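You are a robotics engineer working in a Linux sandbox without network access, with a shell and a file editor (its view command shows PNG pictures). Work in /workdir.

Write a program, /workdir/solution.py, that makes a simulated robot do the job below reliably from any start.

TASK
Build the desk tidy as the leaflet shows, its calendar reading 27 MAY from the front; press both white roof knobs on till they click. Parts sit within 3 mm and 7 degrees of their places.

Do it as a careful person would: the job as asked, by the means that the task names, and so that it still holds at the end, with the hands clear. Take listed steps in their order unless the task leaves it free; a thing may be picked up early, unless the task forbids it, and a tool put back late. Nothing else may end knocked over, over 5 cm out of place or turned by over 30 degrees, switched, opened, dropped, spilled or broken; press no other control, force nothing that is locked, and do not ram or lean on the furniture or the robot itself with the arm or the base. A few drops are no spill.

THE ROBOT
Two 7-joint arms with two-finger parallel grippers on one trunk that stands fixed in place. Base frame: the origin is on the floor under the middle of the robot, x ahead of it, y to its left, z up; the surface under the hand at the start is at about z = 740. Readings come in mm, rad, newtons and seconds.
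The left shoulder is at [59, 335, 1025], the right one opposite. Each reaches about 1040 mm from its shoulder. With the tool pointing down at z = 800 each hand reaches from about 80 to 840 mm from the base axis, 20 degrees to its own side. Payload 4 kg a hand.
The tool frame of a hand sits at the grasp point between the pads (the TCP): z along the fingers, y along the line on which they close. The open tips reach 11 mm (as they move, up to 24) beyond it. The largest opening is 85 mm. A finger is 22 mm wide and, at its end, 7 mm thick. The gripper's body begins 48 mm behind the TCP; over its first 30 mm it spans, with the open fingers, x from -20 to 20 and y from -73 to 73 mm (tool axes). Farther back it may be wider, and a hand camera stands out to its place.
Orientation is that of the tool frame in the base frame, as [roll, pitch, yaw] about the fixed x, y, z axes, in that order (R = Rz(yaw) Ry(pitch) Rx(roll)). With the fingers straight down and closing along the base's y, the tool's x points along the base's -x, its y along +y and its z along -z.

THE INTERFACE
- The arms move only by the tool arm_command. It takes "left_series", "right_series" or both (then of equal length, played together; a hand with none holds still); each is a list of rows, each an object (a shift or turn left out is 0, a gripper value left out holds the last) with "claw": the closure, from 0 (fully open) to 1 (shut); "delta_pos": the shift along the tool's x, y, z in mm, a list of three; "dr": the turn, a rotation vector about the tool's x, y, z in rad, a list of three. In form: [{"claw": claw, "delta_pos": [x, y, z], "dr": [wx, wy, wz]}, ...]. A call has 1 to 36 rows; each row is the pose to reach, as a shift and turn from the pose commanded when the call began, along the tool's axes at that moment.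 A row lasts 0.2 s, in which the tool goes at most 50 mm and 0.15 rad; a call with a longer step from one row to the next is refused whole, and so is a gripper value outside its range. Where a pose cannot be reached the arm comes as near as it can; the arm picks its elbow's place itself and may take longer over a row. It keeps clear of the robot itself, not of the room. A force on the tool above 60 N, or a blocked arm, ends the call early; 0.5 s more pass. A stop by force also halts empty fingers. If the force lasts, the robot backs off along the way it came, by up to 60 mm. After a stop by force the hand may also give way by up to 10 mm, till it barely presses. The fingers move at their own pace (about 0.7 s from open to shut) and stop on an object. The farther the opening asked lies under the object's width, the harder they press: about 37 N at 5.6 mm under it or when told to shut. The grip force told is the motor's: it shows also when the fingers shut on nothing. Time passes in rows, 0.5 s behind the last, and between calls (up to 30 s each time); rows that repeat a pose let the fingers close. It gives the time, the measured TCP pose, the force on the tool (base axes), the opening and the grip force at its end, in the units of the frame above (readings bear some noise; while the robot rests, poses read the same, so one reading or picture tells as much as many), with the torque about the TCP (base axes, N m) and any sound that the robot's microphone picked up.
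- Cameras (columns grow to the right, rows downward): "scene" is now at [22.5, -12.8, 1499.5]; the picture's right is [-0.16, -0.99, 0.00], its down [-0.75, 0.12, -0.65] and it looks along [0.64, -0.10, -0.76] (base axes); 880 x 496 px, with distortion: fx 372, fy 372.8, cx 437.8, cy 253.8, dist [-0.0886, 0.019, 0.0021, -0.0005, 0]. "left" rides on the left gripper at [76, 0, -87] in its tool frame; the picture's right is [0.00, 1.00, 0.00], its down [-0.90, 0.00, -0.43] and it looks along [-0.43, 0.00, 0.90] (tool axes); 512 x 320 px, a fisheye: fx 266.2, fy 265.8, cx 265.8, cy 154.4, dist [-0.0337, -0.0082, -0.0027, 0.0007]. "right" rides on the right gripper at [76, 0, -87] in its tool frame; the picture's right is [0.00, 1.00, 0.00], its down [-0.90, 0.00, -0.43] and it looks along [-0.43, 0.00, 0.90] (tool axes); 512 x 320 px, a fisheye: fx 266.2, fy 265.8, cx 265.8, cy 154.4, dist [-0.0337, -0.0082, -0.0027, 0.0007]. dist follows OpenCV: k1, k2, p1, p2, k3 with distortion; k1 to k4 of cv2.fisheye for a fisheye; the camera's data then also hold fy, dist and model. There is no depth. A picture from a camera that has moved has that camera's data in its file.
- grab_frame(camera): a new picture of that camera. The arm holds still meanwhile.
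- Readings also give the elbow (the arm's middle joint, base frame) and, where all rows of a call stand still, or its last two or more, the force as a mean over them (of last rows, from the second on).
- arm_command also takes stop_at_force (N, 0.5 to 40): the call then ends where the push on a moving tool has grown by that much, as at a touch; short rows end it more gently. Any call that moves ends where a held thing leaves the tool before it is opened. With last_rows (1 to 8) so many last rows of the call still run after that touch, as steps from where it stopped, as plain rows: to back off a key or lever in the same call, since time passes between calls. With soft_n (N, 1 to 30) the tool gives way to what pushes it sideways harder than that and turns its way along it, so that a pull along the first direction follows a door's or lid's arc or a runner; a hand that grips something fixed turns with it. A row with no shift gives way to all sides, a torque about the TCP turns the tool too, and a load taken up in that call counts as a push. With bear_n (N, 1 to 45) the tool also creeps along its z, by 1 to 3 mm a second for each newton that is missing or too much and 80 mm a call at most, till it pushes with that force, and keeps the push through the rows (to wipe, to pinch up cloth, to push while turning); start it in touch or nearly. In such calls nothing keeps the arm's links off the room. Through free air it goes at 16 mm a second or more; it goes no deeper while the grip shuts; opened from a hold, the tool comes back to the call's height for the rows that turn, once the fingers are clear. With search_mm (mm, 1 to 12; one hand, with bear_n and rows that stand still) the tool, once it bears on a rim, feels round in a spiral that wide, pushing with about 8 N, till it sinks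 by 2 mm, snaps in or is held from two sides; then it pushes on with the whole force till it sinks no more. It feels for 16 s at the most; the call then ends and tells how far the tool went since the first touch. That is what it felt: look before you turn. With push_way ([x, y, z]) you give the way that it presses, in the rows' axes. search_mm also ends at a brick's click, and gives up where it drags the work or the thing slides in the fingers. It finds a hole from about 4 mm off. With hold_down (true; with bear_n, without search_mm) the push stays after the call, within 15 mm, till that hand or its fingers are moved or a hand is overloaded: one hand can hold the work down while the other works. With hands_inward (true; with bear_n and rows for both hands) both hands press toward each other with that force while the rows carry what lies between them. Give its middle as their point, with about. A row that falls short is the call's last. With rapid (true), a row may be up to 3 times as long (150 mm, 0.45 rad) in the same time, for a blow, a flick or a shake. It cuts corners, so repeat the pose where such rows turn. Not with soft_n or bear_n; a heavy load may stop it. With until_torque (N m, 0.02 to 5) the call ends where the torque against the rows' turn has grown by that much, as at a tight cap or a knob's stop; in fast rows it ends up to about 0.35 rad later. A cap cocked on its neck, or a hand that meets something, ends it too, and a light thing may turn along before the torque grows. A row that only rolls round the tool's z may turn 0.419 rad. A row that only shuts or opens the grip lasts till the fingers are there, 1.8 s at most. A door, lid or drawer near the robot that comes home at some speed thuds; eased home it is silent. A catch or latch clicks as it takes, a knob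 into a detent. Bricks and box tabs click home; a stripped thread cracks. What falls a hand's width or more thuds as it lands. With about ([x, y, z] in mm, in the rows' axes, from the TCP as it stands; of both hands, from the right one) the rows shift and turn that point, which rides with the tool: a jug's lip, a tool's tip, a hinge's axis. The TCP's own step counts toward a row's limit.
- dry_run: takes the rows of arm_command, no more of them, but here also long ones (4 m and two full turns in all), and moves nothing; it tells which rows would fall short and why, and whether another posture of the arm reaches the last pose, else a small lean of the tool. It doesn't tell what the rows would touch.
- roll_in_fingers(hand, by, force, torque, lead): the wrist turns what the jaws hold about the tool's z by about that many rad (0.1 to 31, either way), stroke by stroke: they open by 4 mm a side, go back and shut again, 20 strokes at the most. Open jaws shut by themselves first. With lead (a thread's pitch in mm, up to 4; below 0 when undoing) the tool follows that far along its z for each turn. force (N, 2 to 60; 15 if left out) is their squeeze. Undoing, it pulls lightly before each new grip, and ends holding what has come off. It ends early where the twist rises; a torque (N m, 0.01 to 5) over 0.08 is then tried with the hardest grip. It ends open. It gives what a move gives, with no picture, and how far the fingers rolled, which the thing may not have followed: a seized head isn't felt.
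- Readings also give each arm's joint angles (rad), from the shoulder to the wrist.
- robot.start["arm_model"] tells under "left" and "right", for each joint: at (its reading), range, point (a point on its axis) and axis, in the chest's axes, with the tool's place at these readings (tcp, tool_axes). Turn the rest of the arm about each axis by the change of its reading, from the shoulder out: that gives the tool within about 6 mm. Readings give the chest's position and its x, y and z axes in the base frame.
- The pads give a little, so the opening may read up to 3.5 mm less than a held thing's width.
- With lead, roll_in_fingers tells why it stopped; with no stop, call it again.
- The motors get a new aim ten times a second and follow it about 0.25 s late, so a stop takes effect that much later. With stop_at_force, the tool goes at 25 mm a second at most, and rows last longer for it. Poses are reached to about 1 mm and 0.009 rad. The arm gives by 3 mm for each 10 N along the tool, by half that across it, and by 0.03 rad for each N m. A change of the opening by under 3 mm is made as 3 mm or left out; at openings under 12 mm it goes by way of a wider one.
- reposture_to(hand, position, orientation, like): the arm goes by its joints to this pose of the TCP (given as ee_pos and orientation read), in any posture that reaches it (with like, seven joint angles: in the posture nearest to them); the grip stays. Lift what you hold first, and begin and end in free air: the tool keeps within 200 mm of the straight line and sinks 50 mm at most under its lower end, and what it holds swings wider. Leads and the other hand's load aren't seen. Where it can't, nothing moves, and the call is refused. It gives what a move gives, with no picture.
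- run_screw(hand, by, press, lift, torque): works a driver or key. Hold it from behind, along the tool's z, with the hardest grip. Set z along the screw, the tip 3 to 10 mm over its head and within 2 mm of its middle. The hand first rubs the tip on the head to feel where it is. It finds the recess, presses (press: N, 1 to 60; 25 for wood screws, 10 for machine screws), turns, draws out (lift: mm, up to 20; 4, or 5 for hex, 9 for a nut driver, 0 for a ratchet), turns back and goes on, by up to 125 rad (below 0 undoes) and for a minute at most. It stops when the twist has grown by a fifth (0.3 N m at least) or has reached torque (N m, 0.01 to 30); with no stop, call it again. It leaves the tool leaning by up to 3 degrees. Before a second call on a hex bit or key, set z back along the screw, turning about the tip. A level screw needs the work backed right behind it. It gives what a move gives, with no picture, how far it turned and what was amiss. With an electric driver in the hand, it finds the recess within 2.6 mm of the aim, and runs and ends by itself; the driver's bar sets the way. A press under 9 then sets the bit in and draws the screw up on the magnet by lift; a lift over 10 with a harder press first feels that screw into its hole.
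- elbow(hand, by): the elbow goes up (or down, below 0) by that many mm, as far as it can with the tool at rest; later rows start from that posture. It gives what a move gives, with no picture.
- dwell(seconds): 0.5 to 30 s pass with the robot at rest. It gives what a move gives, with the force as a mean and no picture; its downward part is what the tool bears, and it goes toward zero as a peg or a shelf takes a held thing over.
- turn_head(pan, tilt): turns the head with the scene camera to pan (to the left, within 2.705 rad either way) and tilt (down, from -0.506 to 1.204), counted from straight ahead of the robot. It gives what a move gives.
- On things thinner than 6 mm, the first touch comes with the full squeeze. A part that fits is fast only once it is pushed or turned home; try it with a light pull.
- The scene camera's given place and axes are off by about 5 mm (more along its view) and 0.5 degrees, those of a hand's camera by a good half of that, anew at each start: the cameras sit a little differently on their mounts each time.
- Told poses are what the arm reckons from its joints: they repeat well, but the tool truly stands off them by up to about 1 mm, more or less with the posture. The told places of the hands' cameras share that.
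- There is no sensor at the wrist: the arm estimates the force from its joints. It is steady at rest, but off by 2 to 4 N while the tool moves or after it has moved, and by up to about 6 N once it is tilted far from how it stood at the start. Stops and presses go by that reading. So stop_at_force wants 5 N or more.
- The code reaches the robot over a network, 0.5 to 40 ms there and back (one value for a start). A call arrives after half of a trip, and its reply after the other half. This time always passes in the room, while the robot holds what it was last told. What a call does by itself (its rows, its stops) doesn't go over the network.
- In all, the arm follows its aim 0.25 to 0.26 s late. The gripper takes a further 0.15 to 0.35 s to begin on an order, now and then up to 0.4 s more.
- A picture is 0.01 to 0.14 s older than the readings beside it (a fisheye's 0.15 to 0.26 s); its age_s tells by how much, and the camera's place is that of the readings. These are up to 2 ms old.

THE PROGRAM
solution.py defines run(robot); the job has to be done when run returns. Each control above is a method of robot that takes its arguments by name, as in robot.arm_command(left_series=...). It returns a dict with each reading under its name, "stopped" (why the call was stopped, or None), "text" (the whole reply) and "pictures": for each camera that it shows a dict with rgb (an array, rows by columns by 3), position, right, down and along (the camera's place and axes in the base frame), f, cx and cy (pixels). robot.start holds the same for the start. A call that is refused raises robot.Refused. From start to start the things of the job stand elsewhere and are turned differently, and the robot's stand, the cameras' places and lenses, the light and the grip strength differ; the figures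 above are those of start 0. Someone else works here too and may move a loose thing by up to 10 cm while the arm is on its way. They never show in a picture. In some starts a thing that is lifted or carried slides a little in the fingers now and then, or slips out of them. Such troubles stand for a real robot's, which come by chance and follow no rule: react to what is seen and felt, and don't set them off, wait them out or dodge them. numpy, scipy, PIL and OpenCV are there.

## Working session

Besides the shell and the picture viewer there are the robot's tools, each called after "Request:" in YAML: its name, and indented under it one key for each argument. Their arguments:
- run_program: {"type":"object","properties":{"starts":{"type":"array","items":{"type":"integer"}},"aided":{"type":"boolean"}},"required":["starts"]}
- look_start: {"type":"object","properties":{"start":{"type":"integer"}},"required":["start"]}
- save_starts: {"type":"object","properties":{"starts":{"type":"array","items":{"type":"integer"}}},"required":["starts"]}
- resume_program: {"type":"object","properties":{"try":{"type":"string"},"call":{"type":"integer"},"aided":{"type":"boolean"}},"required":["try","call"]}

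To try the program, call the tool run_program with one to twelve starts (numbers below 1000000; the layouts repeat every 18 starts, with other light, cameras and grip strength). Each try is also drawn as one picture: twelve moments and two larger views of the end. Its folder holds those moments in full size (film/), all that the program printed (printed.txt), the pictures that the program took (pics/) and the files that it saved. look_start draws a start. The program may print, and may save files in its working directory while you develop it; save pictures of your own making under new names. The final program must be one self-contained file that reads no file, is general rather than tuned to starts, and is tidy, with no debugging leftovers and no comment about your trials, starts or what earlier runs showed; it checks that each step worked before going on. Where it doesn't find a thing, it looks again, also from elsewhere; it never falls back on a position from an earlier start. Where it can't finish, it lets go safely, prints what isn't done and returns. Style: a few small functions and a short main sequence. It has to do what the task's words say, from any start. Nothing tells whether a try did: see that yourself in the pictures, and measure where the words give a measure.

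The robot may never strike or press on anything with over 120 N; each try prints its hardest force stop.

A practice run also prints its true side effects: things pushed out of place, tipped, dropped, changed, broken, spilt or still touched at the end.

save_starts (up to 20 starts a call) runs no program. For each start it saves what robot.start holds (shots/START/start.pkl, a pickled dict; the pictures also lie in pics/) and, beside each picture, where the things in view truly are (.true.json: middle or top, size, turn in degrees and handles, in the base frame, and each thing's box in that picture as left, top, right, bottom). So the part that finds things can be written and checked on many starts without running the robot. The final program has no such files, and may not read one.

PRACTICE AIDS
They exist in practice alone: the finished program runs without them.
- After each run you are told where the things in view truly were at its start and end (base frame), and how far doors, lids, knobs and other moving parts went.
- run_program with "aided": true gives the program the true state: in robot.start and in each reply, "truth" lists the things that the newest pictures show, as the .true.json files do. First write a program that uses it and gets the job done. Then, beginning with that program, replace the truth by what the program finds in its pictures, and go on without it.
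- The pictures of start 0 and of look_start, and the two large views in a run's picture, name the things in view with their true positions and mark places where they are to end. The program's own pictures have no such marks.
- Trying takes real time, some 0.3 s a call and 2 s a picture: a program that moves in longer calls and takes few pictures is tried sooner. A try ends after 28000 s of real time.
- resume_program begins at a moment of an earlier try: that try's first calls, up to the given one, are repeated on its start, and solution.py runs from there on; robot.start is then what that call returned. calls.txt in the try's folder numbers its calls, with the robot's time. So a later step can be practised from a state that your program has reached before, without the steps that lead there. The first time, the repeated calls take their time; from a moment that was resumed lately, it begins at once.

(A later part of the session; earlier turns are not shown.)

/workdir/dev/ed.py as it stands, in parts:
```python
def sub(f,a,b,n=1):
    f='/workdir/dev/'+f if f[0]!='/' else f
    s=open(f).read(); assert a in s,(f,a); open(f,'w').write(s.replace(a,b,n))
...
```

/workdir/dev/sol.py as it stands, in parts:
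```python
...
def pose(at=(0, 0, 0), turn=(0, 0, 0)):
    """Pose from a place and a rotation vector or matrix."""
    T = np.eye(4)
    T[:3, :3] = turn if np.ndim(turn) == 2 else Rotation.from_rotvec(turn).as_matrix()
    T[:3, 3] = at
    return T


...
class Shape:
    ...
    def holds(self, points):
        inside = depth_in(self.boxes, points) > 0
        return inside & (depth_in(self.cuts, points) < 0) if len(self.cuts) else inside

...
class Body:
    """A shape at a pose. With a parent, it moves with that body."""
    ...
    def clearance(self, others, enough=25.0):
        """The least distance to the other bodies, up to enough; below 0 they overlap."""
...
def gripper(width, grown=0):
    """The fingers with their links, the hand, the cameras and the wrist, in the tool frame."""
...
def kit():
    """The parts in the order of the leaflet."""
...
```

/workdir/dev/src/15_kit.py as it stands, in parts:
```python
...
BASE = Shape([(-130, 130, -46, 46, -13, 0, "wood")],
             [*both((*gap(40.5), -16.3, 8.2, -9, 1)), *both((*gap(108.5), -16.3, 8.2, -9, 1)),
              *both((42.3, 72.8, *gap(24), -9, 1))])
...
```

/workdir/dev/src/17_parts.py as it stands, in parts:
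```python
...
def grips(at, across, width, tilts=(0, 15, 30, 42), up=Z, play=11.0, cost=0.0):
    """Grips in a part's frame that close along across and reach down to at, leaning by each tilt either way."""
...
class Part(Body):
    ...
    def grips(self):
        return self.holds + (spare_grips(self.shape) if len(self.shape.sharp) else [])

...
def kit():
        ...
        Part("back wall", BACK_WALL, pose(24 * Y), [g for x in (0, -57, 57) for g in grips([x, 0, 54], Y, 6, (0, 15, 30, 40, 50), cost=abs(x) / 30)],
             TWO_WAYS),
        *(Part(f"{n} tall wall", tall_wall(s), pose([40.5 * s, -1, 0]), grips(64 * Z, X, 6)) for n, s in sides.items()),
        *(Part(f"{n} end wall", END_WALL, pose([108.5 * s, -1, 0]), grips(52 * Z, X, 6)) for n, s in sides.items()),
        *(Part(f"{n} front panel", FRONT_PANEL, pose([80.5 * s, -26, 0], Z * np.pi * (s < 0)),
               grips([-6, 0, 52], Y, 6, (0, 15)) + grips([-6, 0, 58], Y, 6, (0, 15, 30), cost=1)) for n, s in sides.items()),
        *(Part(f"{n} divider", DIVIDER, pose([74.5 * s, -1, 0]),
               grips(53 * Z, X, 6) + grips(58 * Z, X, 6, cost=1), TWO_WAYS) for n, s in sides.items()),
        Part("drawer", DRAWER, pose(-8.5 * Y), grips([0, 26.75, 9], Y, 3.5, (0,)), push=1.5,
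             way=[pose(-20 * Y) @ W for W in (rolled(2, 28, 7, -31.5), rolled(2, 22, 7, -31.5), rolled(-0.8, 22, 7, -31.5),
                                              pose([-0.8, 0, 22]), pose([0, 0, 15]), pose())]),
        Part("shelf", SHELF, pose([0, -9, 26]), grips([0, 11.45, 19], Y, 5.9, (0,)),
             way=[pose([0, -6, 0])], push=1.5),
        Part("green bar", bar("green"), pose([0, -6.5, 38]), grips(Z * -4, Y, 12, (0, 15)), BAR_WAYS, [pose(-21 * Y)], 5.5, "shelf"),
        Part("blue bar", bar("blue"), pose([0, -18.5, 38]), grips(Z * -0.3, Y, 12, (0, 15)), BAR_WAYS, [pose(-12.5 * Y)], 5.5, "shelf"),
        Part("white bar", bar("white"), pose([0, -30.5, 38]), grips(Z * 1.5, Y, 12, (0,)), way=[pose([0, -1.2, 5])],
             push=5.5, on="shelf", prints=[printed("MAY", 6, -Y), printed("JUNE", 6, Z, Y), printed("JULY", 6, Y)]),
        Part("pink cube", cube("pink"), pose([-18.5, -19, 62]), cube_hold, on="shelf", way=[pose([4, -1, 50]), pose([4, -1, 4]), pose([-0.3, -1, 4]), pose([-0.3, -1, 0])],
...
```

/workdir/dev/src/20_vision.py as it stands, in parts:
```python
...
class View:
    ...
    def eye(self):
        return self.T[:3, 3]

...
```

```bash
cd /workdir/dev; cat src/60_plan.py src/70_job.py
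```

```text
# ---------------------------------------------------------------- planning

# The part is taken at one pose and left at another: in its place (final), with the other hand (then), or on the table.
Step = namedtuple("Step", "arm grip opening take leave final then")


def let_go_width(grip):
    return min(max(grip.width + 7, 12), OPEN)


def free_spots(desk, part):
    """A roomy spot on the table in front of each arm."""
    spots = np.mgrid[300:760:12, -500:500:12, TABLE_TOP:TABLE_TOP + 1].reshape(3, -1).T
    spare = np.minimum(desk.free_space(part)(spots) - np.linalg.norm(part.shape.size) / 2, 55)
    return [spots[np.argmax(6 * spare - np.linalg.norm(spots[:, :2] - [480, y], axis=1))] for y in (-230, 230)]


def leeways(part):
    """Poses that the closing fingers may bring a part into, each with its angle to them and a fee.

    At the edge of the reach a loose part may be turned a little, and the back wall leant in its stand.
    """
    if not part.racked:
        return [(turned(part.T, a * DEG, part.shape.middle), a, abs(a) / 3) for a in (0, 15, -15, 30, -30)]
    leans = (0, 3, -3, 6, -6) if part.shape is BACK_WALL else (0,)
    return [(part.T @ spin(X, a * DEG), a, a * a / 5) for a in leans]


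class Planner:
    """Ways to bring a part to its place.

    Its poses are where it lies, where it goes, and where it can be laid down; each option is an arm with a grip.
    The costs of taking and leaving it at each pose with each option are tabled, and struck out as they prove unfit.
    """

    def __init__(self, desk, part):
        self.desk, self.part, self.checked = desk, part, {}
        starts, slack, fees = zip(*leeways(part))
        goals, self.spots = [desk.goal(part) @ S for S in part.same], free_spots(desk, part)
        stages = [pose(at, Z * a * DEG) @ rest for at in self.spots for a in range(0, 360, 45) for rest in part.shape.rests]
        self.poses, self.options = np.array([*starts, *goals, *stages]), list(itertools.product(desk.arms, part.grips))
        kinds = np.repeat([0, 1, 2], [len(starts), len(goals), len(stages)])
        self.is_start, self.is_goal, self.slack = kinds == 0, kinds == 1, np.r_[slack, np.zeros(len(kinds) - len(slack))]

        tools = self.poses[:, None] @ np.array([grip.T for grip in part.grips])
        slant = np.arccos(np.clip(-tools[..., 2, 2], -1, 1))
        upright = slant < 1.15
        costs = np.full((len(kinds), 2, len(part.grips)), np.inf)
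        for i, arm in enumerate(desk.arms):
            T, start = tools[upright], self.is_start[np.nonzero(upright)[0]]
            costs[:, i][upright] = (arm.strain(T) + arm.strain(raised(T, max(desk.lift(part), 70))) + 2 * slant[upright] ** 2
                                    + start * (0.3 * arm.detour(T) + 2 * (arm.aim is arm.rest)))
        costs = costs.reshape(len(kinds), -1) + [grip.cost for _, grip in self.options]
        costs[self.is_start] += np.c_[list(fees)]
        lowest = np.stack([(self.poses[:, 2, :3] @ put(grip.T, gripper(round(grip.width)).box_corners).T).min(1)
                           for grip in part.grips] * 2, 1) + self.poses[:, 2, 3:] - TABLE_TOP
        self.drop = np.maximum(1.5 - lowest, 0) * ~self.is_goal[:, None]
        is_hold = np.tile(np.arange(len(part.grips)) < len(part.holds), 2)
        self.take = np.where(~self.is_goal[:, None] & (self.drop < 1.2), costs, np.inf)
        self.leave = np.where(np.where(self.is_goal[:, None], is_hold, ~self.is_start[:, None] & (self.drop < 8)),
                              costs + self.drop / 2, np.inf)

    def opening(self, node, grip):
        angle = abs(self.slack[node]) * DEG
        return min(grip.width / np.cos(angle) + 22 * np.tan(angle) + 16, OPEN)

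    def fits(self, grip, T, width):
        """Whether the hand, with the grip's pose T on the part, comes in along its fingers without touching the part."""
        hands = [Body(gripper(round(w)), T @ pose(-Z * back)) for w, back in ((grip.width + 1, 0), (width, 0), (width, 20))]
        return Body(self.part.shape, np.eye(4)).clearance(hands, 2) > -0.3

    def can_take(self, node, option):
        grip = self.options[option][1]
        T, width = self.poses[node] @ grip.T, self.opening(node, grip)
        hands = [Body(gripper(round(width)), raised(T, rise)) for rise in (0, 12, 25, 50)]
        lying = Body(self.part.shape, self.part.T if self.is_start[node] else self.poses[node])
        across = np.ptp(self.part.shape.corners @ grip.T[:3, 0])
        return (grip.width * np.tan(abs(self.slack[node]) * DEG) < 0.4 * across and self.fits(grip, grip.T, width)
                and lying.clearance(hands, 2) > 0.2 and self.desk.room(hands, self.part, enough=2) > 0.2)

    def can_leave(self, node, option):
        (arm, grip), goal = self.options[option], self.desk.goal(self.part)
        T = raised(self.poses[node] @ grip.T, self.drop[node, option])
        way = [goal @ W @ inv(goal) @ T for W in self.part.way] if self.is_goal[node] else [T]
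        hands = [Body(gripper(round(grip.width)), T) for T in way] + [Body(gripper(round(let_go_width(grip))), way[-1])]
        return (arm.strain(np.array([*way, raised(way[-1], 120 * self.is_goal[node])])).max() < np.inf
                and self.desk.room(hands, self.part, enough=2) > 0.2)

    def holds_up(self, table, node, option):
        """Checks an entry of take or leave, and strikes it out if it is unfit."""
        key = table is self.take, node, option
        if key not in self.checked:
            self.checked[key] = (self.can_take if table is self.take else self.can_leave)(node, option)
            table[node, option] += 0 if self.checked[key] else np.inf
        return self.checked[key]

    def step(self, a, option, b):
        arm, grip = self.options[option]
        NOTE("plan", self.part.name, arm.name, "slack", self.slack[a], "w", grip.width, "final", self.is_goal[b],
             "tilts", np.degrees(np.arccos(-np.array([(self.poses[n] @ grip.T)[2, 2] for n in (a, b)]).clip(-1, 1))).round())
        return Step(arm, grip, self.opening(a, grip), self.poses[a], raised(self.poses[b], self.drop[b, option]),
                    self.is_goal[b], None)

    def by_table(self, picks, unfinished=np.inf):
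        """The first step of the best way with so many picks at most; at a cost, the way may end on the table."""
        for _ in range(3000):
            values = [np.where(self.is_goal, 0, unfinished)]
            for _ in range(picks):
                onward = (self.leave + values[-1][:, None]).min(0)
                best = (self.take + onward).min(1) + 12
                values.append(np.minimum(best, values[0]))
            node, steps = np.argmin(best[self.is_start]), []
            if best[node] == np.inf:
                return None
            for value in values[-2::-1]:
                option = np.argmin(self.take[node] + (self.leave + value[:, None]).min(0))
                steps.append((node, option, np.argmin(self.leave[:, option] + value)))
                node = steps[-1][2]
                if value[node] == values[0][node]:
                    break
            if all([self.holds_up(self.take, a, option) & self.holds_up(self.leave, b, option) for a, option, b in steps]):
                return self.step(*steps[0])

    def can_pass(self, first, second):
        """Whether one hand can take the part from the other without their touching."""
        giving, taking = ([Body(gripper(round(min(grip.width + more, OPEN))), grip.T @ pose(-Z * back))
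                           for more, back in ((0, 0), (16, 0), (16, 25))] for grip in (first, second))
        return (all(hand.clearance(taking[:2], 6) >= 6 for hand in giving) and giving[0].clearance(taking[2:], 6) >= 6
                and self.fits(second, second.T, min(second.width + 16, OPEN)))

    def by_hand(self):
        """The best way to take the part with one hand and pass it to the other, which sets it in."""
        turns = Rotation.from_euler("ZYZ", list(itertools.product(range(0, 360, 30), range(0, 181, 45), range(0, 360, 45))), True)
        airs = np.array([pose(at + 170 * Z, R) @ pose(-self.part.shape.middle) for at in self.spots for R in turns.as_matrix()])
        takes, leaves = self.take[self.is_start], np.where(self.is_goal[:, None], self.leave, np.inf)
        firsts, seconds = (np.flatnonzero(table.min(0) < np.inf) for table in (takes, leaves))
        strains = {o: arm.strain(airs @ grip.T) + arm.strain(airs @ grip.T @ pose(-Z * BACK_OFF)) + 3 * (airs @ grip.T)[:, 2, 2]
                   for o, (arm, grip) in enumerate(self.options) if o in firsts or o in seconds}
        pairs = sorted((takes[:, o].min() + leaves[:, p].min() + (strains[o] + strains[p]).min(), o, p)
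                       for o, p in itertools.product(firsts, seconds) if self.options[o][0] is not self.options[p][0]
                       and self.options[o][1].T[:3, 2] @ self.options[p][1].T[:3, 2] < 0.4)
        for cost, o, p in pairs:
            (giver, first), (taker, second) = self.options[o], self.options[p]
            a, b = takes[:, o].argmin(), leaves[:, p].argmin()
            if cost < np.inf and self.holds_up(self.take, a, o) and self.holds_up(self.leave, b, p) and self.can_pass(first, second):
                for i in np.argsort(strains[o] + strains[p])[:12]:
                    limbs = [arm.limbs(np.nan_to_num(arm.posture(airs[i] @ grip.T))) for arm, grip in (self.options[o], self.options[p])]
                    if (strains[o][i] + strains[p][i] < np.inf and self.desk.room([limbs[0][2], limbs[1][2]], self.part) > 20
                            and all(link.clearance(limbs[1 - k], 30) >= 30 for k in (0, 1) for link in limbs[k][:2])):
                        NOTE("handover", cost, airs[i][:3, 3], (airs[i] @ first.T)[:3, 2], (airs[i] @ second.T)[:3, 2])
                        then = self.step(b, p, b)._replace(take=airs[i])
                        return self.step(a, o, a)._replace(leave=airs[i], then=then)


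def plan(desk, part):
    """The first step of the handiest way to bring a part to its place."""
    ways = Planner(desk, part)
    step = ways.by_table(2) or ways.by_hand() or ways.by_table(4, 100)
    if step is None:
        raise Trouble(f"there is no way to grip the {part.name}")
    return step


def drag_route(desk):
    """Poses that slide and turn the tidy, round the loose parts, till it faces the robot within easy reach."""
    cell, turn = 12, 10 * DEG
    here = np.r_[desk.base.T[:2, 3], heading(desk.base.T)]
    grid = here + np.moveaxis(np.mgrid[-26:27, -26:27, 0:36], 0, -1) * [cell, cell, turn]
    rim = BASE.frame[BASE.frame[:, 2] == 0] @ [1, 1j, 0]
    rim = np.unique(rim)[::2] * np.exp(1j * grid[..., 2:]) + (grid @ [1, 1j, 0])[..., None]
    gaps = desk.free_space(*desk.tidy())(np.stack([rim.real, rim.imag], -1)).min(-1)
    toll = 0.2 + 300 * np.exp(-gaps / 5)
    off = np.hypot(grid[..., 0] - 480, grid[..., 1] - 10) / cell
    askew = np.abs(np.angle(np.exp(1j * (grid[..., 2] + np.pi / 2)))) / turn
    value = ending = 0.5 * off ** 2 + 6 * askew ** 2 + 6 * toll
    moves = np.moveaxis(np.mgrid[-1:2, -1:2, -1:2], 0, -1)
    lengths = np.linalg.norm(moves * [1, 1, 1.5], axis=-1)
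    for _ in range(120):
        value = np.minimum(value, toll + ndimage.grey_erosion(value, structure=-lengths, mode="wrap"))
        value[[0, -1]], value[:, [0, -1]] = 1e9, 1e9
    path, moves, lengths = [np.array([26, 26, 0])], moves.reshape(-1, 3), np.where(lengths, lengths, np.inf).ravel()
    while value[tuple(path[-1] % value.shape)] < ending[tuple(path[-1] % value.shape)] and len(path) < 120:
        path.append(path[-1] + moves[np.argmin(value[tuple(((path[-1] + moves) % value.shape).T)] + lengths)])
    NOTE("drag", len(path), "gaps", [int(gaps[tuple(p % value.shape)]) for p in path[::3]], grid[tuple(path[-1] % value.shape)] / [1, 1, DEG])
    path = ndimage.uniform_filter1d(np.array([path[0], *path, path[-1]], float) - path[0], 3, 0, mode="nearest")
    return [pose([x, y, desk.base.T[2, 3]], Z * a) for x, y, a in here + path * [cell, cell, turn]]


# ---------------------------------------------------------------- handling

def hand_room(desk, T, gap):
    """How far the hand has to rise from T to be free of everything, open or shut."""
    return max(desk.headroom(gripper(width), T, gap=gap) for width in (0, 40, OPEN))


def take_hold(desk, arm, T, opening, width):
    """Comes down round a part and shuts the fingers; tells whether they hold something that wide."""
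    above = raised(T, max(arm.aim[2, 3] - T[2, 3], 0))
    arm.move(above, above, width=opening)
    if arm.move(T, step=5, stop_at_force=10):
        arm.grip(0)
        NOTE("grip", width, arm.width)
        if max(width - 4, 1) < arm.width < width + 2:
            return True
    NOTE("missed", arm.reply["stopped"], arm.T[2, 3] - T[2, 3])
    arm.grip(opening)
    arm.move(above)
    return False


def pick_up(desk, part):
    """Finds a part, grips it and lifts it; gives the planned step."""
    views = find(desk, part)
    step = plan(desk, part)
    arm, T, before = step.arm, step.take @ step.grip.T, part.T
    desk.travel(arm, arm.lifted(T, T[2, 3] + hand_room(desk, T, 15)), OPEN)
    if not settle(desk, [desk.look(arm), *views], part, [part.T]):
        raise Mishap("it is no longer where it was")
    T, rise, part.origin = part.T @ inv(before) @ T, desk.lift(part), part.T
    if not take_hold(desk, arm, T, step.opening, step.grip.width):
        raise Mishap("the fingers missed it")
    miss = twist(inv(arm.T) @ T) * [1, 0, 1, 0, 1, 0]
    part.parent, part.local, part.placed, arm.held = arm, pose(miss[:3], miss[3:]) @ inv(step.grip.T), False, part
    arm.move(raised(T, 12), step=6) and arm.move(raised(T, rise), step=20)
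    check_hold(arm, step)
    return step


def check_hold(arm, step):
    if not max(step.grip.width - 4, 1) < arm.width < step.grip.width + 2:
        raise Mishap("it slipped out of the fingers")


def measure_held(desk, arm, views):
    """Fits the held part's pose in the fingers, which leave it free only along their pads."""
    part, pads = arm.held, aimed(15 * Z, Y, Z)
    views = [view.seen_from(view.hands[desk.arms.index(arm)].T @ pads) for view in views]
    T = inv(pads) @ part.local
    starts = [spin(Z, a * DEG) @ T for a in ([0] if part.shape is KNOB else range(-24, 25, 4))]
    slid = search(views[0], [Body(part.shape)], starts, 14)[0][1]
    results = [refine(views, part.shape, U, np.eye(4), [2, 2, 0.3, 0.004, 0.004, 0.04]) for U in (T, slid)]
    shares, hue, U = results[int(np.mean(results[1][0]) > np.mean(results[0][0]) + 0.05)]
    NOTE("held", np.round([r[0] for r in results], 2).ravel(), hue, twist(U @ inv(T)) / [1, 1, 1, DEG, DEG, DEG])
    part.local = pads @ U


def post_watcher(desk, arm, lowest):
    """Brings the other hand to where it sees the held part from the side, out of the way down to a tool pose."""
    part, watcher = Body(arm.held.shape, arm.held.T), desk.other(arm)
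    hands = [Body(gripper(OPEN), T) for T in between(raised(arm.T, 100), lowest, 5)]
    for T in itertools.islice(desk.viewpoints(watcher, part, 235, keep_off=hands), 4):
        try:
            return desk.travel(watcher, T, OPEN)
        except Mishap as why:
            NOTE("watcher", why)
    desk.park(watcher)


def side_views(desk, arm):
    """The other hand's view of the tidy, if it is watching, brought into line with what this hand has measured."""
    watcher, tidy = desk.other(arm), desk.tidy()
    if watcher.aim is watcher.rest:
        return []
    view = desk.look(watcher)
    view.camera = copy.copy(watcher.camera)
    shares = fit([view], tidy, {view.camera: [1.5] * 3 + [0.004] * 3}, desk.things(*tidy))
    NOTE("side", np.round(shares, 2), put(view.told @ watcher.camera.T @ inv(view.T), desk.base.middle) - desk.base.middle)
    return [view]


def let_go(desk, arm, width):
    """Opens the fingers and takes the hand up and away."""
    arm.move(arm.T)
    part, T = arm.held, arm.T @ arm.held.local
    arm.grip(width)
    part.parent, part.local, arm.held = None, T, None
    arm.move(raised(arm.aim, hand_room(desk, arm.aim, 12)), step=15)


def lay_down(desk, part, step):
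    """Lays the held part on the table, to be gripped anew."""
    arm = step.arm
    desk.travel(arm, raised(step.leave @ inv(part.local), desk.headroom(part.shape, step.leave) + 20))
    check_hold(arm, step)
    measure_held(desk, arm, [desk.look(arm)])
    T = step.leave @ inv(part.local)
    arm.move(raised(T, 6), step=10) and arm.feel(raised(T, -0.5))
    let_go(desk, arm, min(step.grip.width + 16, OPEN))
    part.T = raised(step.leave, TABLE_TOP - put(step.leave, part.shape.frame)[:, 2].min())


FEELERS = [(0, 0)] + [(r * np.cos(a), r * np.sin(a)) for r, n in ((0.8, 4), (1.3, 8), (2.2, 10))
                      for a in np.arange(n) * 2 * np.pi / n]


def lower(desk, arm, part):
    """Leads the held part along its way into its place; where it meets a rim, tries a little to the side."""
    goal, end = desk.goal(part), part.way[-1]
    for x, y in FEELERS:
        frame = goal @ pose([x, y, 0])
        height = (inv(goal) @ part.T)[2, 3] + 2.5
        way = [W for W in part.way if W[2, 3] < height] or [end]
        over = pose([*way[0][:2, 3], height], way[0][:3, :3])
        arm.move(raised(arm.aim, 2.5), frame @ over @ inv(part.local), step=5)
        arm.feel(*(frame @ W @ inv(part.local) for W in [*way, raised(end, 0 if end[2, 3] else -2)]))
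        left = (inv(goal) @ part.T)[2, 3] - end[2, 3]
        NOTE("lower", (x, y), left, arm.force, arm.reply["stopped"])
        if left < (9 if part.shape is KNOB else 1.5):
            return
    raise Mishap("it does not go in")


def press_on(desk, arm, part):
    """Presses the held knob down its peg."""
    arm.feel(raised(desk.goal(part), -12) @ inv(part.local), force=30)
    NOTE("press", (inv(desk.goal(part)) @ part.T)[2, 3], arm.force, arm.reply["text"][:300])


def set_in(desk, part, step):
    """Brings the held part over its place, measures both, and sets it in."""
    arm = step.arm
    part.local = part.local @ inv(step.leave) @ desk.goal(part)

    def over(height):
        return raised(desk.goal(part) @ part.way[0] @ inv(part.local), height)

    mouth = desk.headroom(part.shape, desk.goal(part) @ part.way[0], gap=3.5)
    desk.travel(arm, over(mouth + 30))
    check_hold(arm, step)
    views = desk.stereo(arm)
    if np.mean(measure_tidy(desk, views)) < 0.5 and not find_tidy(desk, views):
        raise Mishap("the tidy is no longer where it was")
    arm.move(over(mouth + 30), over(mouth + 12), step=15)
    post_watcher(desk, arm, over(0))
    for _ in range(3):
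        check_hold(arm, step)
        views.append(desk.look(arm))
        measure_tidy(desk, views[-3:])
        measure_held(desk, arm, side_views(desk, arm) + views[-1:])
        if np.dot(apart(arm.T, over(mouth + 12)), [1, 70]) < 3:
            break
        arm.move(over(mouth + 12), step=5)
    lower(desk, arm, part)
    if part.shape is KNOB:
        press_on(desk, arm, part)
    let_go(desk, arm, let_go_width(step.grip))
    part.parent, part.placed = desk.base, True
    part.T = desk.goal(part) @ pose(part.way[-1][:3, 3] * [1, 1, 0])
    if part.push and part.way[-1][1, 3] < -2:
        push_home(desk, arm, part)


def push_home(desk, arm, part):
    """Pushes a part to the back with the shut fingers."""
    desk.make_way(arm)
    goal = desk.goal(part)
    short = min((inv(goal) @ part.T)[1, 3], 0)
    tips = np.array([0, part.shape.lo[1] - (14.5 if part.shape is DRAWER else 6.7), part.shape.lo[2] + part.push + tip_reach(0)])
    start, end = (goal @ aimed(tips + Y * y, -Z, Y * np.sign(arm.aim[:3, 1] @ goal[:3, 1])) for y in (short - 6, 0.6))
    above = raised(start, hand_room(desk, start, 10))
    arm.move(above, above, width=0)
    arm.move(start, step=5, stop_at_force=10) and arm.feel(end, force=8)
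    NOTE("push", (inv(end) @ arm.T)[:3, 3], arm.reply["stopped"])
    arm.move(pose(-5 * goal[:3, 1]) @ arm.aim, above, step=15)
    part.T = goal


def examine(desk, arm, parts):
    """Looks at the tidy from two places and measures the given parts in it afresh; gives their shares."""
    above = arm.lifted(arm.aim, arm.aim[2, 3] + hand_room(desk, arm.aim, 25))
    arm.move(above, above, width=OPEN)
    views = desk.stereo(arm) if desk.other(arm).aim is desk.other(arm).rest else [desk.look(arm)]
    measure_tidy(desk, views)
    views += side_views(desk, arm)
    free = {part: [1.5, 1.5, 1.5, *[1e-4 if part.shape is KNOB else 0.02] * 3] for part in parts}
    return fit(views, parts, free, desk.things(*parts))


def sits_well(desk, arm, part):
    share = examine(desk, arm, [part])[0]
    off = twist(inv(desk.base.T @ part.place) @ part.T)
    NOTE("SITS", part.name, share, off / [1, 1, 1, DEG, DEG, DEG])
    if part.shape.size[:2].min() < 12 and part.on is None:
        part.local = part.place
    return share > 0.35 and np.linalg.norm(off[:3]) < 2.8 and np.linalg.norm(off[3:]) < 5 * DEG


def recover(desk, part):
    """After a mishap: whatever a hand still holds is laid on the table, else the hand just comes up."""
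    for arm in desk.arms:
        if arm.held:
            if arm.width > 1:
                raise Trouble(f"the {part.name} is stuck in the hand")
            T = part.T
            part.parent, arm.held = None, None
            part.local = pose([*T[:2, 3], desk.floor(T[:3, 3])]) @ part.shape.rests[0]
            arm.grip(OPEN)


def install(desk, part):
    """Puts one part in its place and sees that it sits there."""
    for _ in range(10):
        try:
            step = pick_up(desk, part)
            if not step.final:
                lay_down(desk, part, step)
                continue
            set_in(desk, part, step)
            if sits_well(desk, step.arm, part):
                return
            NOTE("BAD", part.name)
            return
        except Mishap as why:
            print(f"{part.name}: {why}; trying again")
            recover(desk, part)
    raise Trouble(f"the {part.name} would not go in its place")


def bring_round(desk):
    """Slides the tidy by its back wall till it faces the robot, where both hands reach all of it."""
    wall = desk.parts["back wall"]
    for _ in range(4):
        route = np.array(drag_route(desk))
        if len(route) < 6:
            return
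        options = []
        for arm, grip in itertools.product(desk.arms, wall.holds):
            tools = route @ wall.place @ grip.T
            smooth = np.abs(np.diff(arm.posture(tools), axis=0)).max(1) < 0.7
            tools = tools[:np.argmin(np.r_[smooth, False]) + 1]
            cost = arm.strain(tools).mean() + arm.strain(raised(tools[[0, -1]], 50)).sum() + grip.cost
            if desk.room([Body(gripper(22), T) for T in tools[::3]], *desk.tidy()) > 3:
                options.append((cost + 3 * (arm.aim is arm.rest) - 2 * len(tools), arm, grip, tools))
        cost, arm, grip, tools = min(options, key=lambda o: o[0], default=[np.inf] * 4)
        if cost == np.inf:
            return
        NOTE("dragging", arm.name, len(tools), len(route), cost)
        desk.travel(arm, raised(tools[0], 40))
        if take_hold(desk, arm, tools[0], 26, grip.width):
            arm.move(*tools, step=10)
            desk.base.T = route[np.argmin([np.dot(apart(T, arm.T), [1, 70]) for T in tools])]
            arm.grip(26)
            arm.move(raised(arm.aim, 40))
        wall.local = wall.place
        sits_well(desk, arm, wall)


def run(robot):
    desk = Desk(robot)
    try:
        survey(desk)
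        rough = desk.base.middle
        for arm in desk.arms:
            calibrate(desk, arm)
        correct_survey(desk, (desk.base.middle - rough) * [1, 1, 0])
        for part in desk.parts.values():
            install(desk, part)
            if part.shape is BACK_WALL:
                bring_round(desk)
    except (Trouble, robot.Refused) as why:
        print("Stopped:", why)
        print("Not done:", ", ".join(part.name for part in desk.parts.values() if not part.placed))
    for arm in sorted(desk.arms, key=lambda arm: arm.held is not None):
        desk.park(arm)
```

```bash
cd /workdir/dev; cat mock.py tail.py rp.py lg.sh build.sh ed.py; cat tv.py; ls ..; ls ../tries 2>/dev/null
```

```text
# kinematic mock: perfect vision, checks planning and travel
from t10 import *
import sol, traceback
class Refused(Exception): pass
class M:
    Refused=Refused
    def __init__(s,k):
        s.start=R(k).start; s.st=dict(s.start); s.t=0; s.n=0; s.desk=None
    def setT(s,h,T):
        s.st[h+'_ee_pos']=T[:3,3]; s.st[h+'_orientation']=Rotation.from_matrix(T[:3,:3]).as_euler('xyz'); a=s.desk.arms[HANDS.index(h)]; q=a.posture(T)
        if np.isnan(q).any(): print('   UNREACHABLE',h,T[:3,3].round(),[f.name for f in traceback.extract_stack()[-6:-2]])
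        else: s.st[h+'_joint angles']=q*a.signs
    def out(s): s.n+=1; return dict(s.st,stopped=None,text='')
    def reposture_to(s,hand,position,orientation,like):
        s.t+=.8+abs(np.array(like)-s.st[hand+'_joint angles']).max()/.32
        s.setT(hand,pose(position,Rotation.from_euler('xyz',orientation).as_matrix())); return s.out()
    def arm_command(s,**kw):
        h=[h for h in HANDS if h+'_series' in kw][0]; rows=kw[h+'_series']; a=s.desk.arms[HANDS.index(h)]; s.t+=.5+.2*len(rows)
        s.setT(h,a.aim@pose(rows[-1]['delta_pos'],rows[-1]['dr']))
        if 'claw' in rows[-1]: s.st[h+'_grip_width']=85*(1-rows[-1]['claw']) or W[0]; s.t+=.7
        return s.out()
    def dwell(s,seconds): s.t+=seconds; return s.out()
W=[0]; DBG={}
def go(k,lay,verbose):
    m=M(k); d=Desk(m); m.desk=d
    sol.NOTE=lambda *w: print('  ',*[('%.1f'%x if isinstance(x,float) else x) for x in w]) if w[0] in verbose and (w[0]!='plan' or not w[8] or w[4] or max(w[10])>20) else None
    for a in d.arms: d.park(a)
    for n,T in lay.items(): (d.parts[n] if n in d.parts else getattr(d,n)).local=T
    for n in [*RACKED,'back wall']: d.parts[n].home=d.parts[n].T
    Desk.look=lambda s,a: (m.dwell(.5),None)[1]
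    def sv(desk,arm):
        w=desk.other(arm)
        if arm.held:
            if w.aim is w.rest: print('   NO WATCHER',arm.held.name)
            elif 'watch' in verbose:
                e=(w.T@w.mount)[:3,3]-arm.held.middle; print('   watch',arm.held.name,'d %.0f'%np.linalg.norm(e),'face %.2f'%abs(unit(e)@arm.T[:3,1]),'up %.2f'%unit(e)[2])
        return []
    sol.side_views=sv
    sol.recognise=sol.settle=sol.read_prints=lambda *a: True
    sol.measure_tidy=lambda *a:[1]; sol.measure_held=lambda *a:None; sol.fit=lambda *a:[1]
    th=sol.take_hold
    def t(desk,arm,T,o,w): W[0]=w; r=th(desk,arm,T,o,w); W[0]=0; return r
    sol.take_hold=t
    try:
        for p in d.parts.values():
            t0=time.time(); install(d,p)
            if p.shape is BACK_WALL: bring_round(d)
            if 'time' in verbose: print('  ',p.name,'sim %.0f cpu %.1f'%(m.t,time.time()-t0))
        print(k,'OK sim %.0f calls %d'%(m.t,m.n))
    except Trouble as e: print(k,'FAIL',p.name,e,[f.name+str(f.lineno) for f in traceback.extract_tb(e.__traceback__)][2:]); DBG.update(d=d,e=e)
    sol.take_hold=th
def layout(k):
    L=pickle.load(open(f'/tmp/lay{k}.pkl','rb')); D=data(k); K={p.name:p for p in kit()}
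    for n,m in NAMES.items():
        t=truth(D,n)
        if t: L[m]=tpose(t[0],BASE if m=='base' else K[m].shape)
    c=L['cream cube']; L['cream cube']=pose(c[:3,3],Z*(-np.pi/2+(heading(c)+np.pi/4)%(np.pi/2)-np.pi/4))@spin(X,-np.pi/2)
    L['roof'][2,3]=753
    return L
if __name__=='__main__':
    for k in map(int,sys.argv[2:]): go(k,layout(k),sys.argv[1].split(','))


import pickle, time, traceback
np.set_printoptions(precision=2, suppress=True, linewidth=220)
_L = {}


def _fmt(w):
    return "%.2f" % w if isinstance(w, (float, np.floating)) else "(%s)" % ",".join(map(_fmt, w)) if isinstance(w, tuple) else str(w)


def NOTE(*words):
    print("%d@%.0f" % (len(_L["rec"]), _L.get("t", 0)), *map(_fmt, words), file=_L["f"], flush=True)


class _Rec:
    def __init__(self, robot):
        self.r, self.start, self.Refused = robot, robot.start, robot.Refused

    def __getattr__(self, name):
        def call(**kw):
            try:
                out = getattr(self.r, name)(**kw)
            except self.Refused as e:
                _L["rec"].append((name, kw, str(e)))
                NOTE("REFUSED", name, e)
                raise
            _L["t"] = out.get("time_s", _L.get("t", 0))
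            keep = dict(out)
            keep["pictures"] = {k: dict(p, rgb=cv2.imencode(".png", p["rgb"])[1].tobytes()) for k, p in out.get("pictures", {}).items()}
            _L["rec"].append((name, kw, keep))
            extra = [k for k in out if "sound" in k or "heard" in k]
            if extra:
                NOTE("SOUND", [out[k] for k in extra])
            if out.get("stopped") and "stop_at_force" not in kw:
                NOTE("STOPPED", name, out["stopped"])
            return out
        return call


_run, _install = run, install


def install(desk, part):
    NOTE("=====", part.name)
    _install(desk, part)
    if part.name == STOP_AFTER:
        raise Trouble("dev stop")


STOP_AFTER = None


def run(robot):
    _L.update(f=open("log.txt", "w"), rec=[])
    t0 = time.time()
    try:
        _run(_Rec(robot))
    except Exception:
        NOTE("CRASH", traceback.format_exc())
        print(traceback.format_exc()[-300:])
    finally:
        NOTE("END real", time.time() - t0)
        pickle.dump((robot.start, _L["rec"]), open("rec.pkl", "wb"))
# replay of a recorded run: rp(run, start, upto) -> module, locals of the innermost frames
import sys, pickle, importlib.util, glob, cv2, numpy as np, io, types, os
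sys.path.insert(0,'/workdir/dev')
np.set_printoptions(precision=2,suppress=True,linewidth=200)
class Refused(Exception): pass
class Stop(BaseException): pass
def folder(r,k): return f'/workdir/runs/{r:03d}_start{k}'
def load(r,k): return pickle.load(open(folder(r,k)+'/rec.pkl','rb'))
def dec(rep):
    if isinstance(rep,str): return rep
    rep=dict(rep); rep['pictures']={n:dict(p,rgb=cv2.imdecode(np.frombuffer(p['rgb'],np.uint8),1)) for n,p in rep.get('pictures',{}).items()}; return rep
class Replay:
    Refused=Refused
    def __init__(s,r,k,upto):
        s.start,s.rec=load(r,k); s.i=0; s.upto=upto
    def __getattr__(s,name):
        def call(**kw):
            if s.i>=s.upto or s.i>=len(s.rec):
                f=sys._getframe(1); s.frames={}
                while f: s.frames.setdefault(f.f_code.co_name,dict(f.f_locals)); f=f.f_back
                s.next=(name,kw); raise Stop
            n,k0,rep=s.rec[s.i]; s.i+=1
            assert n==name,(s.i,n,name)
            if isinstance(rep,str): raise Refused(rep)
            return dec(rep)
        return call
def rp(r,k,upto=1e9,own=True,verbose=False):
    spec=importlib.util.spec_from_file_location('runsol',folder(r,k)+'/solution.py' if own else '/workdir/solution.py'); m=importlib.util.module_from_spec(spec); sys.modules['runsol']=m; spec.loader.exec_module(m)
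    R=Replay(r,k,upto)
    m.NOTE=lambda *w: print(R.i,*map(m._fmt,w)) if verbose else None
    try: m._run(R)
    except Stop: pass
    return m,R
def pic(r,k,i,rec={}):
    if (r,k) not in rec: rec[r,k]=load(r,k)[1]
    return list(dec(rec[r,k][i][2])['pictures'].values())[0]
def calls(r,k,a,b,thing='zzz'):
    for i,(n,kw,rep) in list(enumerate(load(r,k)[1]))[a:b]:
        if isinstance(rep,str): print(i,n,'REFUSED',rep,kw); continue
        h=kw.get('hand') or kw.get('camera') or ([x[:-7] for x in kw if x.endswith('_series')] or [''])[0]
        s=''
        if h in('left','right') and h+'_ee_pos' in rep: s='%s %s w%.1f F%s'%(np.array(rep[h+'_ee_pos']),np.degrees(rep[h+'_orientation']).round(1),rep[h+'_grip_width'],np.array(rep[h+'_contact_force']))
        print(i,n,h,len(kw.get(h+'_series',[])) or '',s,(rep.get('stopped') or '')[:14],*[(t['centre'],t['yaw'],t.get('tilt')) for t in rep.get('truth',[]) if thing in t['name']],rep.get('time_s',''))
if __name__=='__main__':
    calls(*map(int,sys.argv[1:5]),*sys.argv[5:])
#!/bin/bash
# lg.sh run start from [to-pattern]
sed -n "/===== $3/,/${4:-END real}/p" /workdir/runs/$(printf %03d $1)_start$2/log.txt | grep -v "${X:- tidy \| shares \| side }" | sed 's/stopped in row \([0-9]*\).*/STOP\1/; s/stopped.*: the held.*/LEFT/; s/  */ /g' | cut -c1-140
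#!/bin/bash
# usage: build.sh [extra dev file]
cd /workdir/dev; cat src/*.py > sol.py; cat sol.py $1 > ../solution.py
def sub(f,a,b,n=1):
    f='/workdir/dev/'+f if f[0]!='/' else f
    s=open(f).read(); assert a in s,(f,a); open(f,'w').write(s.replace(a,b,n))
def between(f,a,b,new):
    f='/workdir/dev/'+f
    s=open(f).read(); i=s.index(a); j=s.index(b,i) if b else len(s); open(f,'w').write(s[:i]+new+s[j:])
import sys,json,glob,pickle,time
sys.path.insert(0,'/workdir/dev')
from sol import *
np.set_printoptions(precision=2,suppress=True,linewidth=200)
KS=[0,1,2,3,4,5,6,7,8,9,11]
def data(k,r=8):
    D=pickle.load(open(f'/workdir/runs/{r:03d}_start{k}/data.pkl','rb'))
    for v in D.values():
        for p in v: p['rgb']=cv2.imdecode(np.frombuffer(p['rgb'],np.uint8),1)
    return D
def mk(p,mount): 
    if p['model']=='fisheye':
        tool=pose(*p['tool']); v=View(p,tool@p.get('camera',CAM0),mount,[Body(gripper(round(p.get('width',85)),1),tool)]); v.tool=tool
    else: v=View(p,picture_pose(p),mount)
    v.raw=p['rgb']; return v
CAM0=aimed([76.3,0,-86.1],[-.4305,0,.9026],np.array([-.9026,0,-.4305]))
def truth(D,n): return sorted([t for t in D['scene'][0]['truth'] if t['name']==n],key=lambda t:-t['centre'][1])
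def tpose(t,shape): return pose(t['centre'],Z*t['yaw']*DEG)@pose(-shape.middle)
def save(f,im): cv2.imwrite(f,np.ascontiguousarray(np.clip(im,0,255).astype(np.uint8)[...,::-1]))
def draw(v,bodies,s=4,crop=None,others=(),size=None,gain=1):
    im=cv2.resize(np.clip(getattr(v,'raw',v.rgb)*float(gain),0,255).astype(np.uint8),None,fx=s,fy=s,interpolation=cv2.INTER_CUBIC); al=[]
    for b in bodies:
        P=put(b.T,v.edge_points(b,[*bodies,*others])[:,:3])
        uv=(v.pixels(P)+.5)*s-.5
        for u in uv: cv2.circle(im,(int(u[0]*16),int(u[1]*16)),16,(255,0,0),-1,cv2.LINE_AA,4)
    if size:
        c=(v.pixels(bodies[0].middle if crop is None else np.array(crop,float))+.5)*s
        im=cv2.getRectSubPix(im,size,(float(c[0]),float(c[1])))
    return im
def grid(ims,n):
    ims=list(ims)
    while len(ims)%n: ims.append(ims[0]*0)
    return np.vstack([np.hstack(ims[i:i+n]) for i in range(0,len(ims),n)])
def rect(v,O,ex,ey,w,h,s):
    a,b=np.meshgrid(np.arange(int(w*s))/s,np.arange(int(h*s))/s)
    return cv2.remap(getattr(v,'raw',v.rgb),v.pixels(np.array(O)+a[...,None]*np.array(ex)+b[...,None]*np.array(ey)).astype(np.float32),None,cv2.INTER_CUBIC)
def calib(D,h):
    m=Camera(); vs=[mk(p,m) for p in D['cal'+h]]; b=Body(BASE,tpose(truth(D,'desk tidy base')[0],BASE))
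    q=fit(vs,[b],{b:[5,5,2,.004,.004,.05],m:[3,3,3,.006,.006,.006]},reaches=(8,6,5,4,3,2,1.5,1.5,1.5))
    return m,b,vs,q
def measure(sets,shape,iters=4,label=''):
    """sets: [(views, body)]; shifts of each coordinate plane of the shape, with the poses"""
    P0,AL=shape.edges[:,:3],shape.edges[:,3:]; planes=sorted({(k,round(p[k],2)) for p,a in zip(P0,AL) for k in range(3) if not a[k] and abs(a).max()==1}); n=len(planes)
    M=np.zeros((len(P0),3,n))
    for i,(p,a) in enumerate(zip(P0,AL)):
        for k in range(3):
            if not a[k] and abs(a).max()==1: M[i,k,planes.index((k,round(p[k],2)))]=1
    d=np.zeros(n); N=n+6*len(sets)
    shown={(id(v),id(b)):v.sees(put(b.T,P0),[b]+list(getattr(b,'others',[]))) for vs,b in sets for v in vs}
    for reach in (4,3,3,2,2,1.5,1.5,1.5):
        E=np.c_[P0+M@d,AL]; A=[];y=[];w=[]
        for j,(vs,b) in enumerate(sets):
            for v in vs:
                m=shown[id(v),id(b)]
                if not m.any(): continue
                P,sl,tg=v.traces(b.T,E[m]); off,st=v.nearest_edges(v.pixels(P),tg,reach); ac=np.einsum('ni,nij->nj',tg[:,::-1]*[-1,1],sl); r=np.zeros((len(P),N)); r[:,:n]=np.einsum('ni,nij->nj',ac@b.T[:3,:3],M[m]); r[:,n+6*j:n+6*j+6]=motion_terms(ac,P,b.T)
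                A.append(r);y.append(off);w.append(st)
        A=np.vstack(A);y=np.concatenate(y);w=np.concatenate(w); pr=np.r_[np.ones(n)*.3,np.tile([.05,.05,.05,1e5,1e5,10],len(sets))]; s=np.zeros(N)
        for sc in (reach,reach/2,reach/4):
            ww=4*w/(1+((y-A@s)/sc)**2)**2; H=A.T*ww@A; s=np.linalg.solve(H+np.diag(pr),A.T@(ww*y)-pr*np.r_[d,np.zeros(N-n)])
        d+=s[:n]
        for j,(vs,b) in enumerate(sets): b.T=b.T@pose(s[n+6*j:][:3],s[n+6*j:][3:6])
    for k in range(3): print(label,'xyz'[k],' '.join('%g>%.1f(%d)'%(v,v+d[i],H[i,i]/10) for i,(kk,v) in enumerate(planes) if kk==k))
    print(label,'z0',[round(b.T[2,3],1) for _,b in sets])
def onz(v,uv,z):
    P=np.array([600,0,z],float) if not v.fisheye else put(v.T,Z*200)*[1,1,0]+Z*z
    for i in range(30):
        P[:2]+=np.clip(np.linalg.solve(v.slope(P[None])[0][:,:2],uv-v.pixels(P)),-60,60)
    return P
dev
pics
runs
shots
solution.py
start0
```

```bash
cd /workdir; ls runs | tr '\n' ' '; ls runs/013_start5 runs/013_start5/film; ls /tmp/*.png | head -80
```

```text
002_start1 003_start4 004_start1 005_start4 006_start1 007_start17 007_start5 007_start6 008_start0 008_start1 008_start10 008_start11 008_start2 008_start3 008_start4 008_start5 008_start6 008_start7 008_start8 008_start9 009_start12 009_start2 009_start3 009_start7 010_start2 010_start3 010_start7 011_start0 011_start1 011_start5 012_start0 012_start1 012_start5 013_start0 013_start1 013_start5 013_start6 013_start7 013_start8 runs/013_start5:
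calls.txt
film
film.png
log.txt
pics
printed.txt
rec.pkl
solution.py

runs/013_start5/film:
00_0s.png
01_60s.png
02_89s.png
03_125s.png
04_179s.png
05_254s.png
06_323s.png
07_448s.png
08_618s.png
09_801s.png
10_890s.png
11_991s.png
/tmp/a.png
/tmp/a0.png
/tmp/a1.png
/tmp/a2.png
/tmp/l0.png
/tmp/l1.png
/tmp/l2.png
/tmp/m0.png
/tmp/m1.png
/tmp/m2.png
```

View /workdir/start0/pics/000_scene.png

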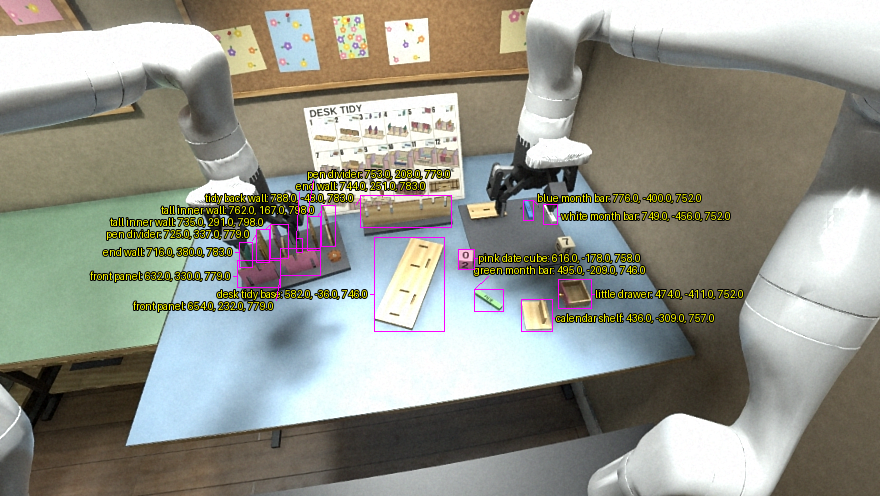

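```bash
cd /workdir/dev; cat > /tmp/d1.py <<'E'
import sys; sys.path.insert(0,'/workdir/dev')
from tv import *
K={p.name:p for p in kit()}
base=Body(BASE,np.eye(4))
placed=[base]+[Body(p.shape,p.place) for n,p in list(K.items())[:9]]
names=['base']+list(K)[:9]
d=K['drawer']; g=d.holds[0]
for fw in (20,22,24,28):
  print(fw)
  for W in d.way:
    W=pose(-(fw-20)*Y)@W
    for w in (4,12):
        h=Body(gripper(w),d.place@W@g.T)
        print(w,[(n,round(h.clearance([b],5),1)) for n,b in zip(names,placed) if h.clearance([b],5)<3], end=' ')
    b0=Body(d.shape,d.place@W)
    print('| part',[(n,round(b0.clearance([b],5),1)) for n,b in zip(names,placed) if b0.clearance([b],5)<1])
E
python3 /tmp/d1.py
```

```text
20
4 [] 12 [('back wall', np.float64(2.2))] | part []
4 [] 12 [('back wall', np.float64(2.2))] | part []
4 [] 12 [('back wall', np.float64(2.2))] | part [('left tall wall', np.float64(-0.8))]
4 [] 12 [('back wall', np.float64(2.2))] | part [('left tall wall', np.float64(-0.3))]
4 [('back wall', np.float64(-2.0))] 12 [('back wall', np.float64(-2.1))] | part [('left tall wall', np.float64(0.5)), ('right tall wall', np.float64(0.5))]
4 [('back wall', np.float64(-9.0))] 12 [('back wall', np.float64(-9.1))] | part [('base', np.float64(-0.0)), ('left tall wall', np.float64(0.5)), ('right tall wall', np.float64(0.5))]
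22
4 [] 12 [] | part []
4 [] 12 [] | part []
4 [] 12 [] | part [('left tall wall', np.float64(-0.8))]
4 [] 12 [] | part [('left tall wall', np.float64(-0.3))]
4 [('back wall', np.float64(-2.0))] 12 [('back wall', np.float64(-2.1))] | part [('left tall wall', np.float64(0.5)), ('right tall wall', np.float64(0.5))]
4 [('back wall', np.float64(-9.0))] 12 [('back wall', np.float64(-9.1))] | part [('base', np.float64(-0.0)), ('left tall wall', np.float64(0.5)), ('right tall wall', np.float64(0.5))]
24
4 [] 12 [] | part []
4 [] 12 [] | part []
4 [] 12 [] | part [('left tall wall', np.float64(-0.8))]
4 [] 12 [] | part [('left tall wall', np.float64(-0.3))]
4 [('back wall', np.float64(-2.0))] 12 [('back wall', np.float64(-2.1))] | part [('left tall wall', np.float64(0.5)), ('right tall wall', np.float64(0.5))]
4 [('back wall', np.float64(-9.0))] 12 [('back wall', np.float64(-9.1))] | part [('base', np.float64(-0.0)), ('left tall wall', np.float64(0.5)), ('right tall wall', np.float64(0.5))]
28
4 [] 12 [] | part []
4 [] 12 [] | part []
4 [] 12 [] | part [('left tall wall', np.float64(-0.8))]
4 [] 12 [] | part [('left tall wall', np.float64(-0.3))]
4 [('back wall', np.float64(1.8))] 12 [('back wall', np.float64(-2.1))] | part [('left tall wall', np.float64(0.5)), ('right tall wall', np.float64(0.5))]
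4 [('back wall', np.float64(-9.0))] 12 [('back wall', np.float64(-9.1))] | part [('base', np.float64(-0.0)), ('left tall wall', np.float64(0.5)), ('right tall wall', np.float64(0.5))]
```

```bash
cd /workdir/dev; python3 - <<'E'
from ed import *
sub('src/17_parts.py','grips([0, 26.75, 9], Y, 3.5, (0,)), push=1.5,','grips([0, -17.5, 4], X, 63, (15, 25, 35), play=0), push=1.5,')
sub('src/17_parts.py','pose(-20 * Y) @ W','pose(-28 * Y) @ W')
E
./build.sh tail.py; (time python3 mock.py plan,handover,travel 0 1 2 3 4) > /tmp/m1.txt 2>&1 & (python3 mock.py plan,handover,travel 5 6 7 8 9 11) > /tmp/m2.txt 2>&1; wait; cat /tmp/m1.txt /tmp/m2.txt
```

```text
   plan back wall right slack 6.0 w 6 final True tilts [31. 30.]
   travel right 1 17.8 18
   travel right 3 17.6 18
   travel left 3 16.4 18
   travel left 3 14.7 18
   handover -1.2 [480. 232. 910.] [ 0.    0.71 -0.71] [-0.   -0.71 -0.71]
   plan cream cube right slack 0.0 w 36.0 final False tilts [0. 0.]
   plan cream cube left slack -15.0 w 36 final True tilts [47. 15.]
   plan roof right slack -15.0 w 58 final True tilts [30. 30.]
   plan right knob right slack 0.0 w 15 final True tilts [30. 30.]
0 OK sim 1146 calls 651
   travel right 3 10.2 18
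   travel right 3 10.2 18
   plan shelf right slack 0.0 w 5.9 final False tilts [20. 20.]
   plan white bar right slack 0.0 w 72.0 final False tilts [20. 20.]
   travel left 3 11.3 18
   travel left 3 5.8 18
   plan cream cube right slack 0.0 w 36.0 final False tilts [35. 55.]
   travel right 1 11.5 18
1 OK sim 1234 calls 693
   plan back wall left slack 3.0 w 6 final True tilts [50. 50.]
   plan drawer right slack 0.0 w 57.0 final False tilts [35. 35.]
   plan green bar right slack 15.0 w 12 final True tilts [15. 15.]
   UNREACHABLE right [ 814. -555.  921.] ['pick_up', 't', 'take_hold', 'move']
   handover -1.1 [456. 232. 910.] [ 0.    0.71 -0.71] [-0.   -0.71 -0.71]
   plan cream cube right slack 0.0 w 36.0 final False tilts [0. 0.]
   plan cream cube left slack -15.0 w 36 final True tilts [47. 15.]
   plan roof right slack -15.0 w 58 final True tilts [15. 15.]
   plan right knob right slack 0.0 w 15 final True tilts [30. 30.]
2 OK sim 1220 calls 673
3 FAIL blue bar there is no way to grip the blue bar ['pick_up1509', 'plan1455']
   plan back wall left slack 0.0 w 6 final True tilts [30. 30.]
   travel right 3 16.9 18
   travel right 3 17.6 18
   plan drawer right slack -15.0 w 63.0 final False tilts [35. 35.]
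   plan shelf right slack 0.0 w 5.9 final False tilts [35. 35.]
   plan pink cube right slack -15.0 w 36 final True tilts [15. 15.]
   handover -1.2 [480. 232. 910.] [ 0.    0.71 -0.71] [-0.   -0.71 -0.71]
   plan cream cube right slack 0.0 w 36.0 final False tilts [0. 0.]
   plan cream cube left slack -15.0 w 36 final True tilts [47. 15.]
   plan roof right slack -15.0 w 58 final True tilts [15. 15.]
4 OK sim 1235 calls 694

real	3m17.896s
user	3m12.734s
sys	0m3.025s
   travel right 1 14.7 18
   travel right 3 13.7 18
   plan blue bar right slack 0.0 w 12.0 final False tilts [20. 20.]
   plan white bar right slack 0.0 w 12.0 final False tilts [20. 20.]
   plan cream cube right slack 15.0 w 36.0 final False tilts [35. 55.]
5 OK sim 1254 calls 698
   plan back wall left slack 3.0 w 6 final True tilts [50. 50.]
   plan drawer right slack 0.0 w 57.0 final False tilts [35. 35.]
   plan shelf right slack 0.0 w 50.0 final False tilts [20. 20.]
   handover -1.2 [468. 232. 910.] [ 0.    0.71 -0.71] [-0.   -0.71 -0.71]
   plan cream cube right slack 0.0 w 36.0 final False tilts [0. 0.]
   plan cream cube left slack -15.0 w 36 final True tilts [47. 15.]
   plan roof right slack -30.0 w 58 final True tilts [30. 30.]
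6 OK sim 1308 calls 702
   plan drawer right slack -15.0 w 63 final True tilts [15. 15.]
   travel left 3 -2.6 18
   travel left 1 4.2 18
   travel left 3 -7.9 18
   travel left 3 8.4 18
   travel left 3 10.6 18
   travel left 2 16.0 18
   plan cream cube right slack 0.0 w 36.0 final False tilts [45. 45.]
   travel left 3 7.2 18
   travel left 3 7.0 18
7 OK sim 1136 calls 637
   travel right 3 16.5 18
   travel right 3 16.5 18
   plan cream cube right slack 0.0 w 36.0 final False tilts [35. 55.]
   plan left knob right slack 0.0 w 15 final True tilts [30. 30.]
   plan right knob right slack 0.0 w 15 final True tilts [30. 30.]
8 OK sim 1203 calls 659
   plan shelf right slack 0.0 w 50.0 final False tilts [35. 35.]
   plan cream cube right slack 0.0 w 36.0 final False tilts [35. 55.]
9 OK sim 1231 calls 690
   travel right 1 17.8 18
   travel right 1 15.0 18
   plan drawer right slack 0.0 w 57.0 final False tilts [35. 35.]
   plan cream cube right slack 15.0 w 36.0 final False tilts [35. 55.]
   travel left 3 17.5 18
   travel right 3 16.3 18
11 OK sim 1222 calls 678
```

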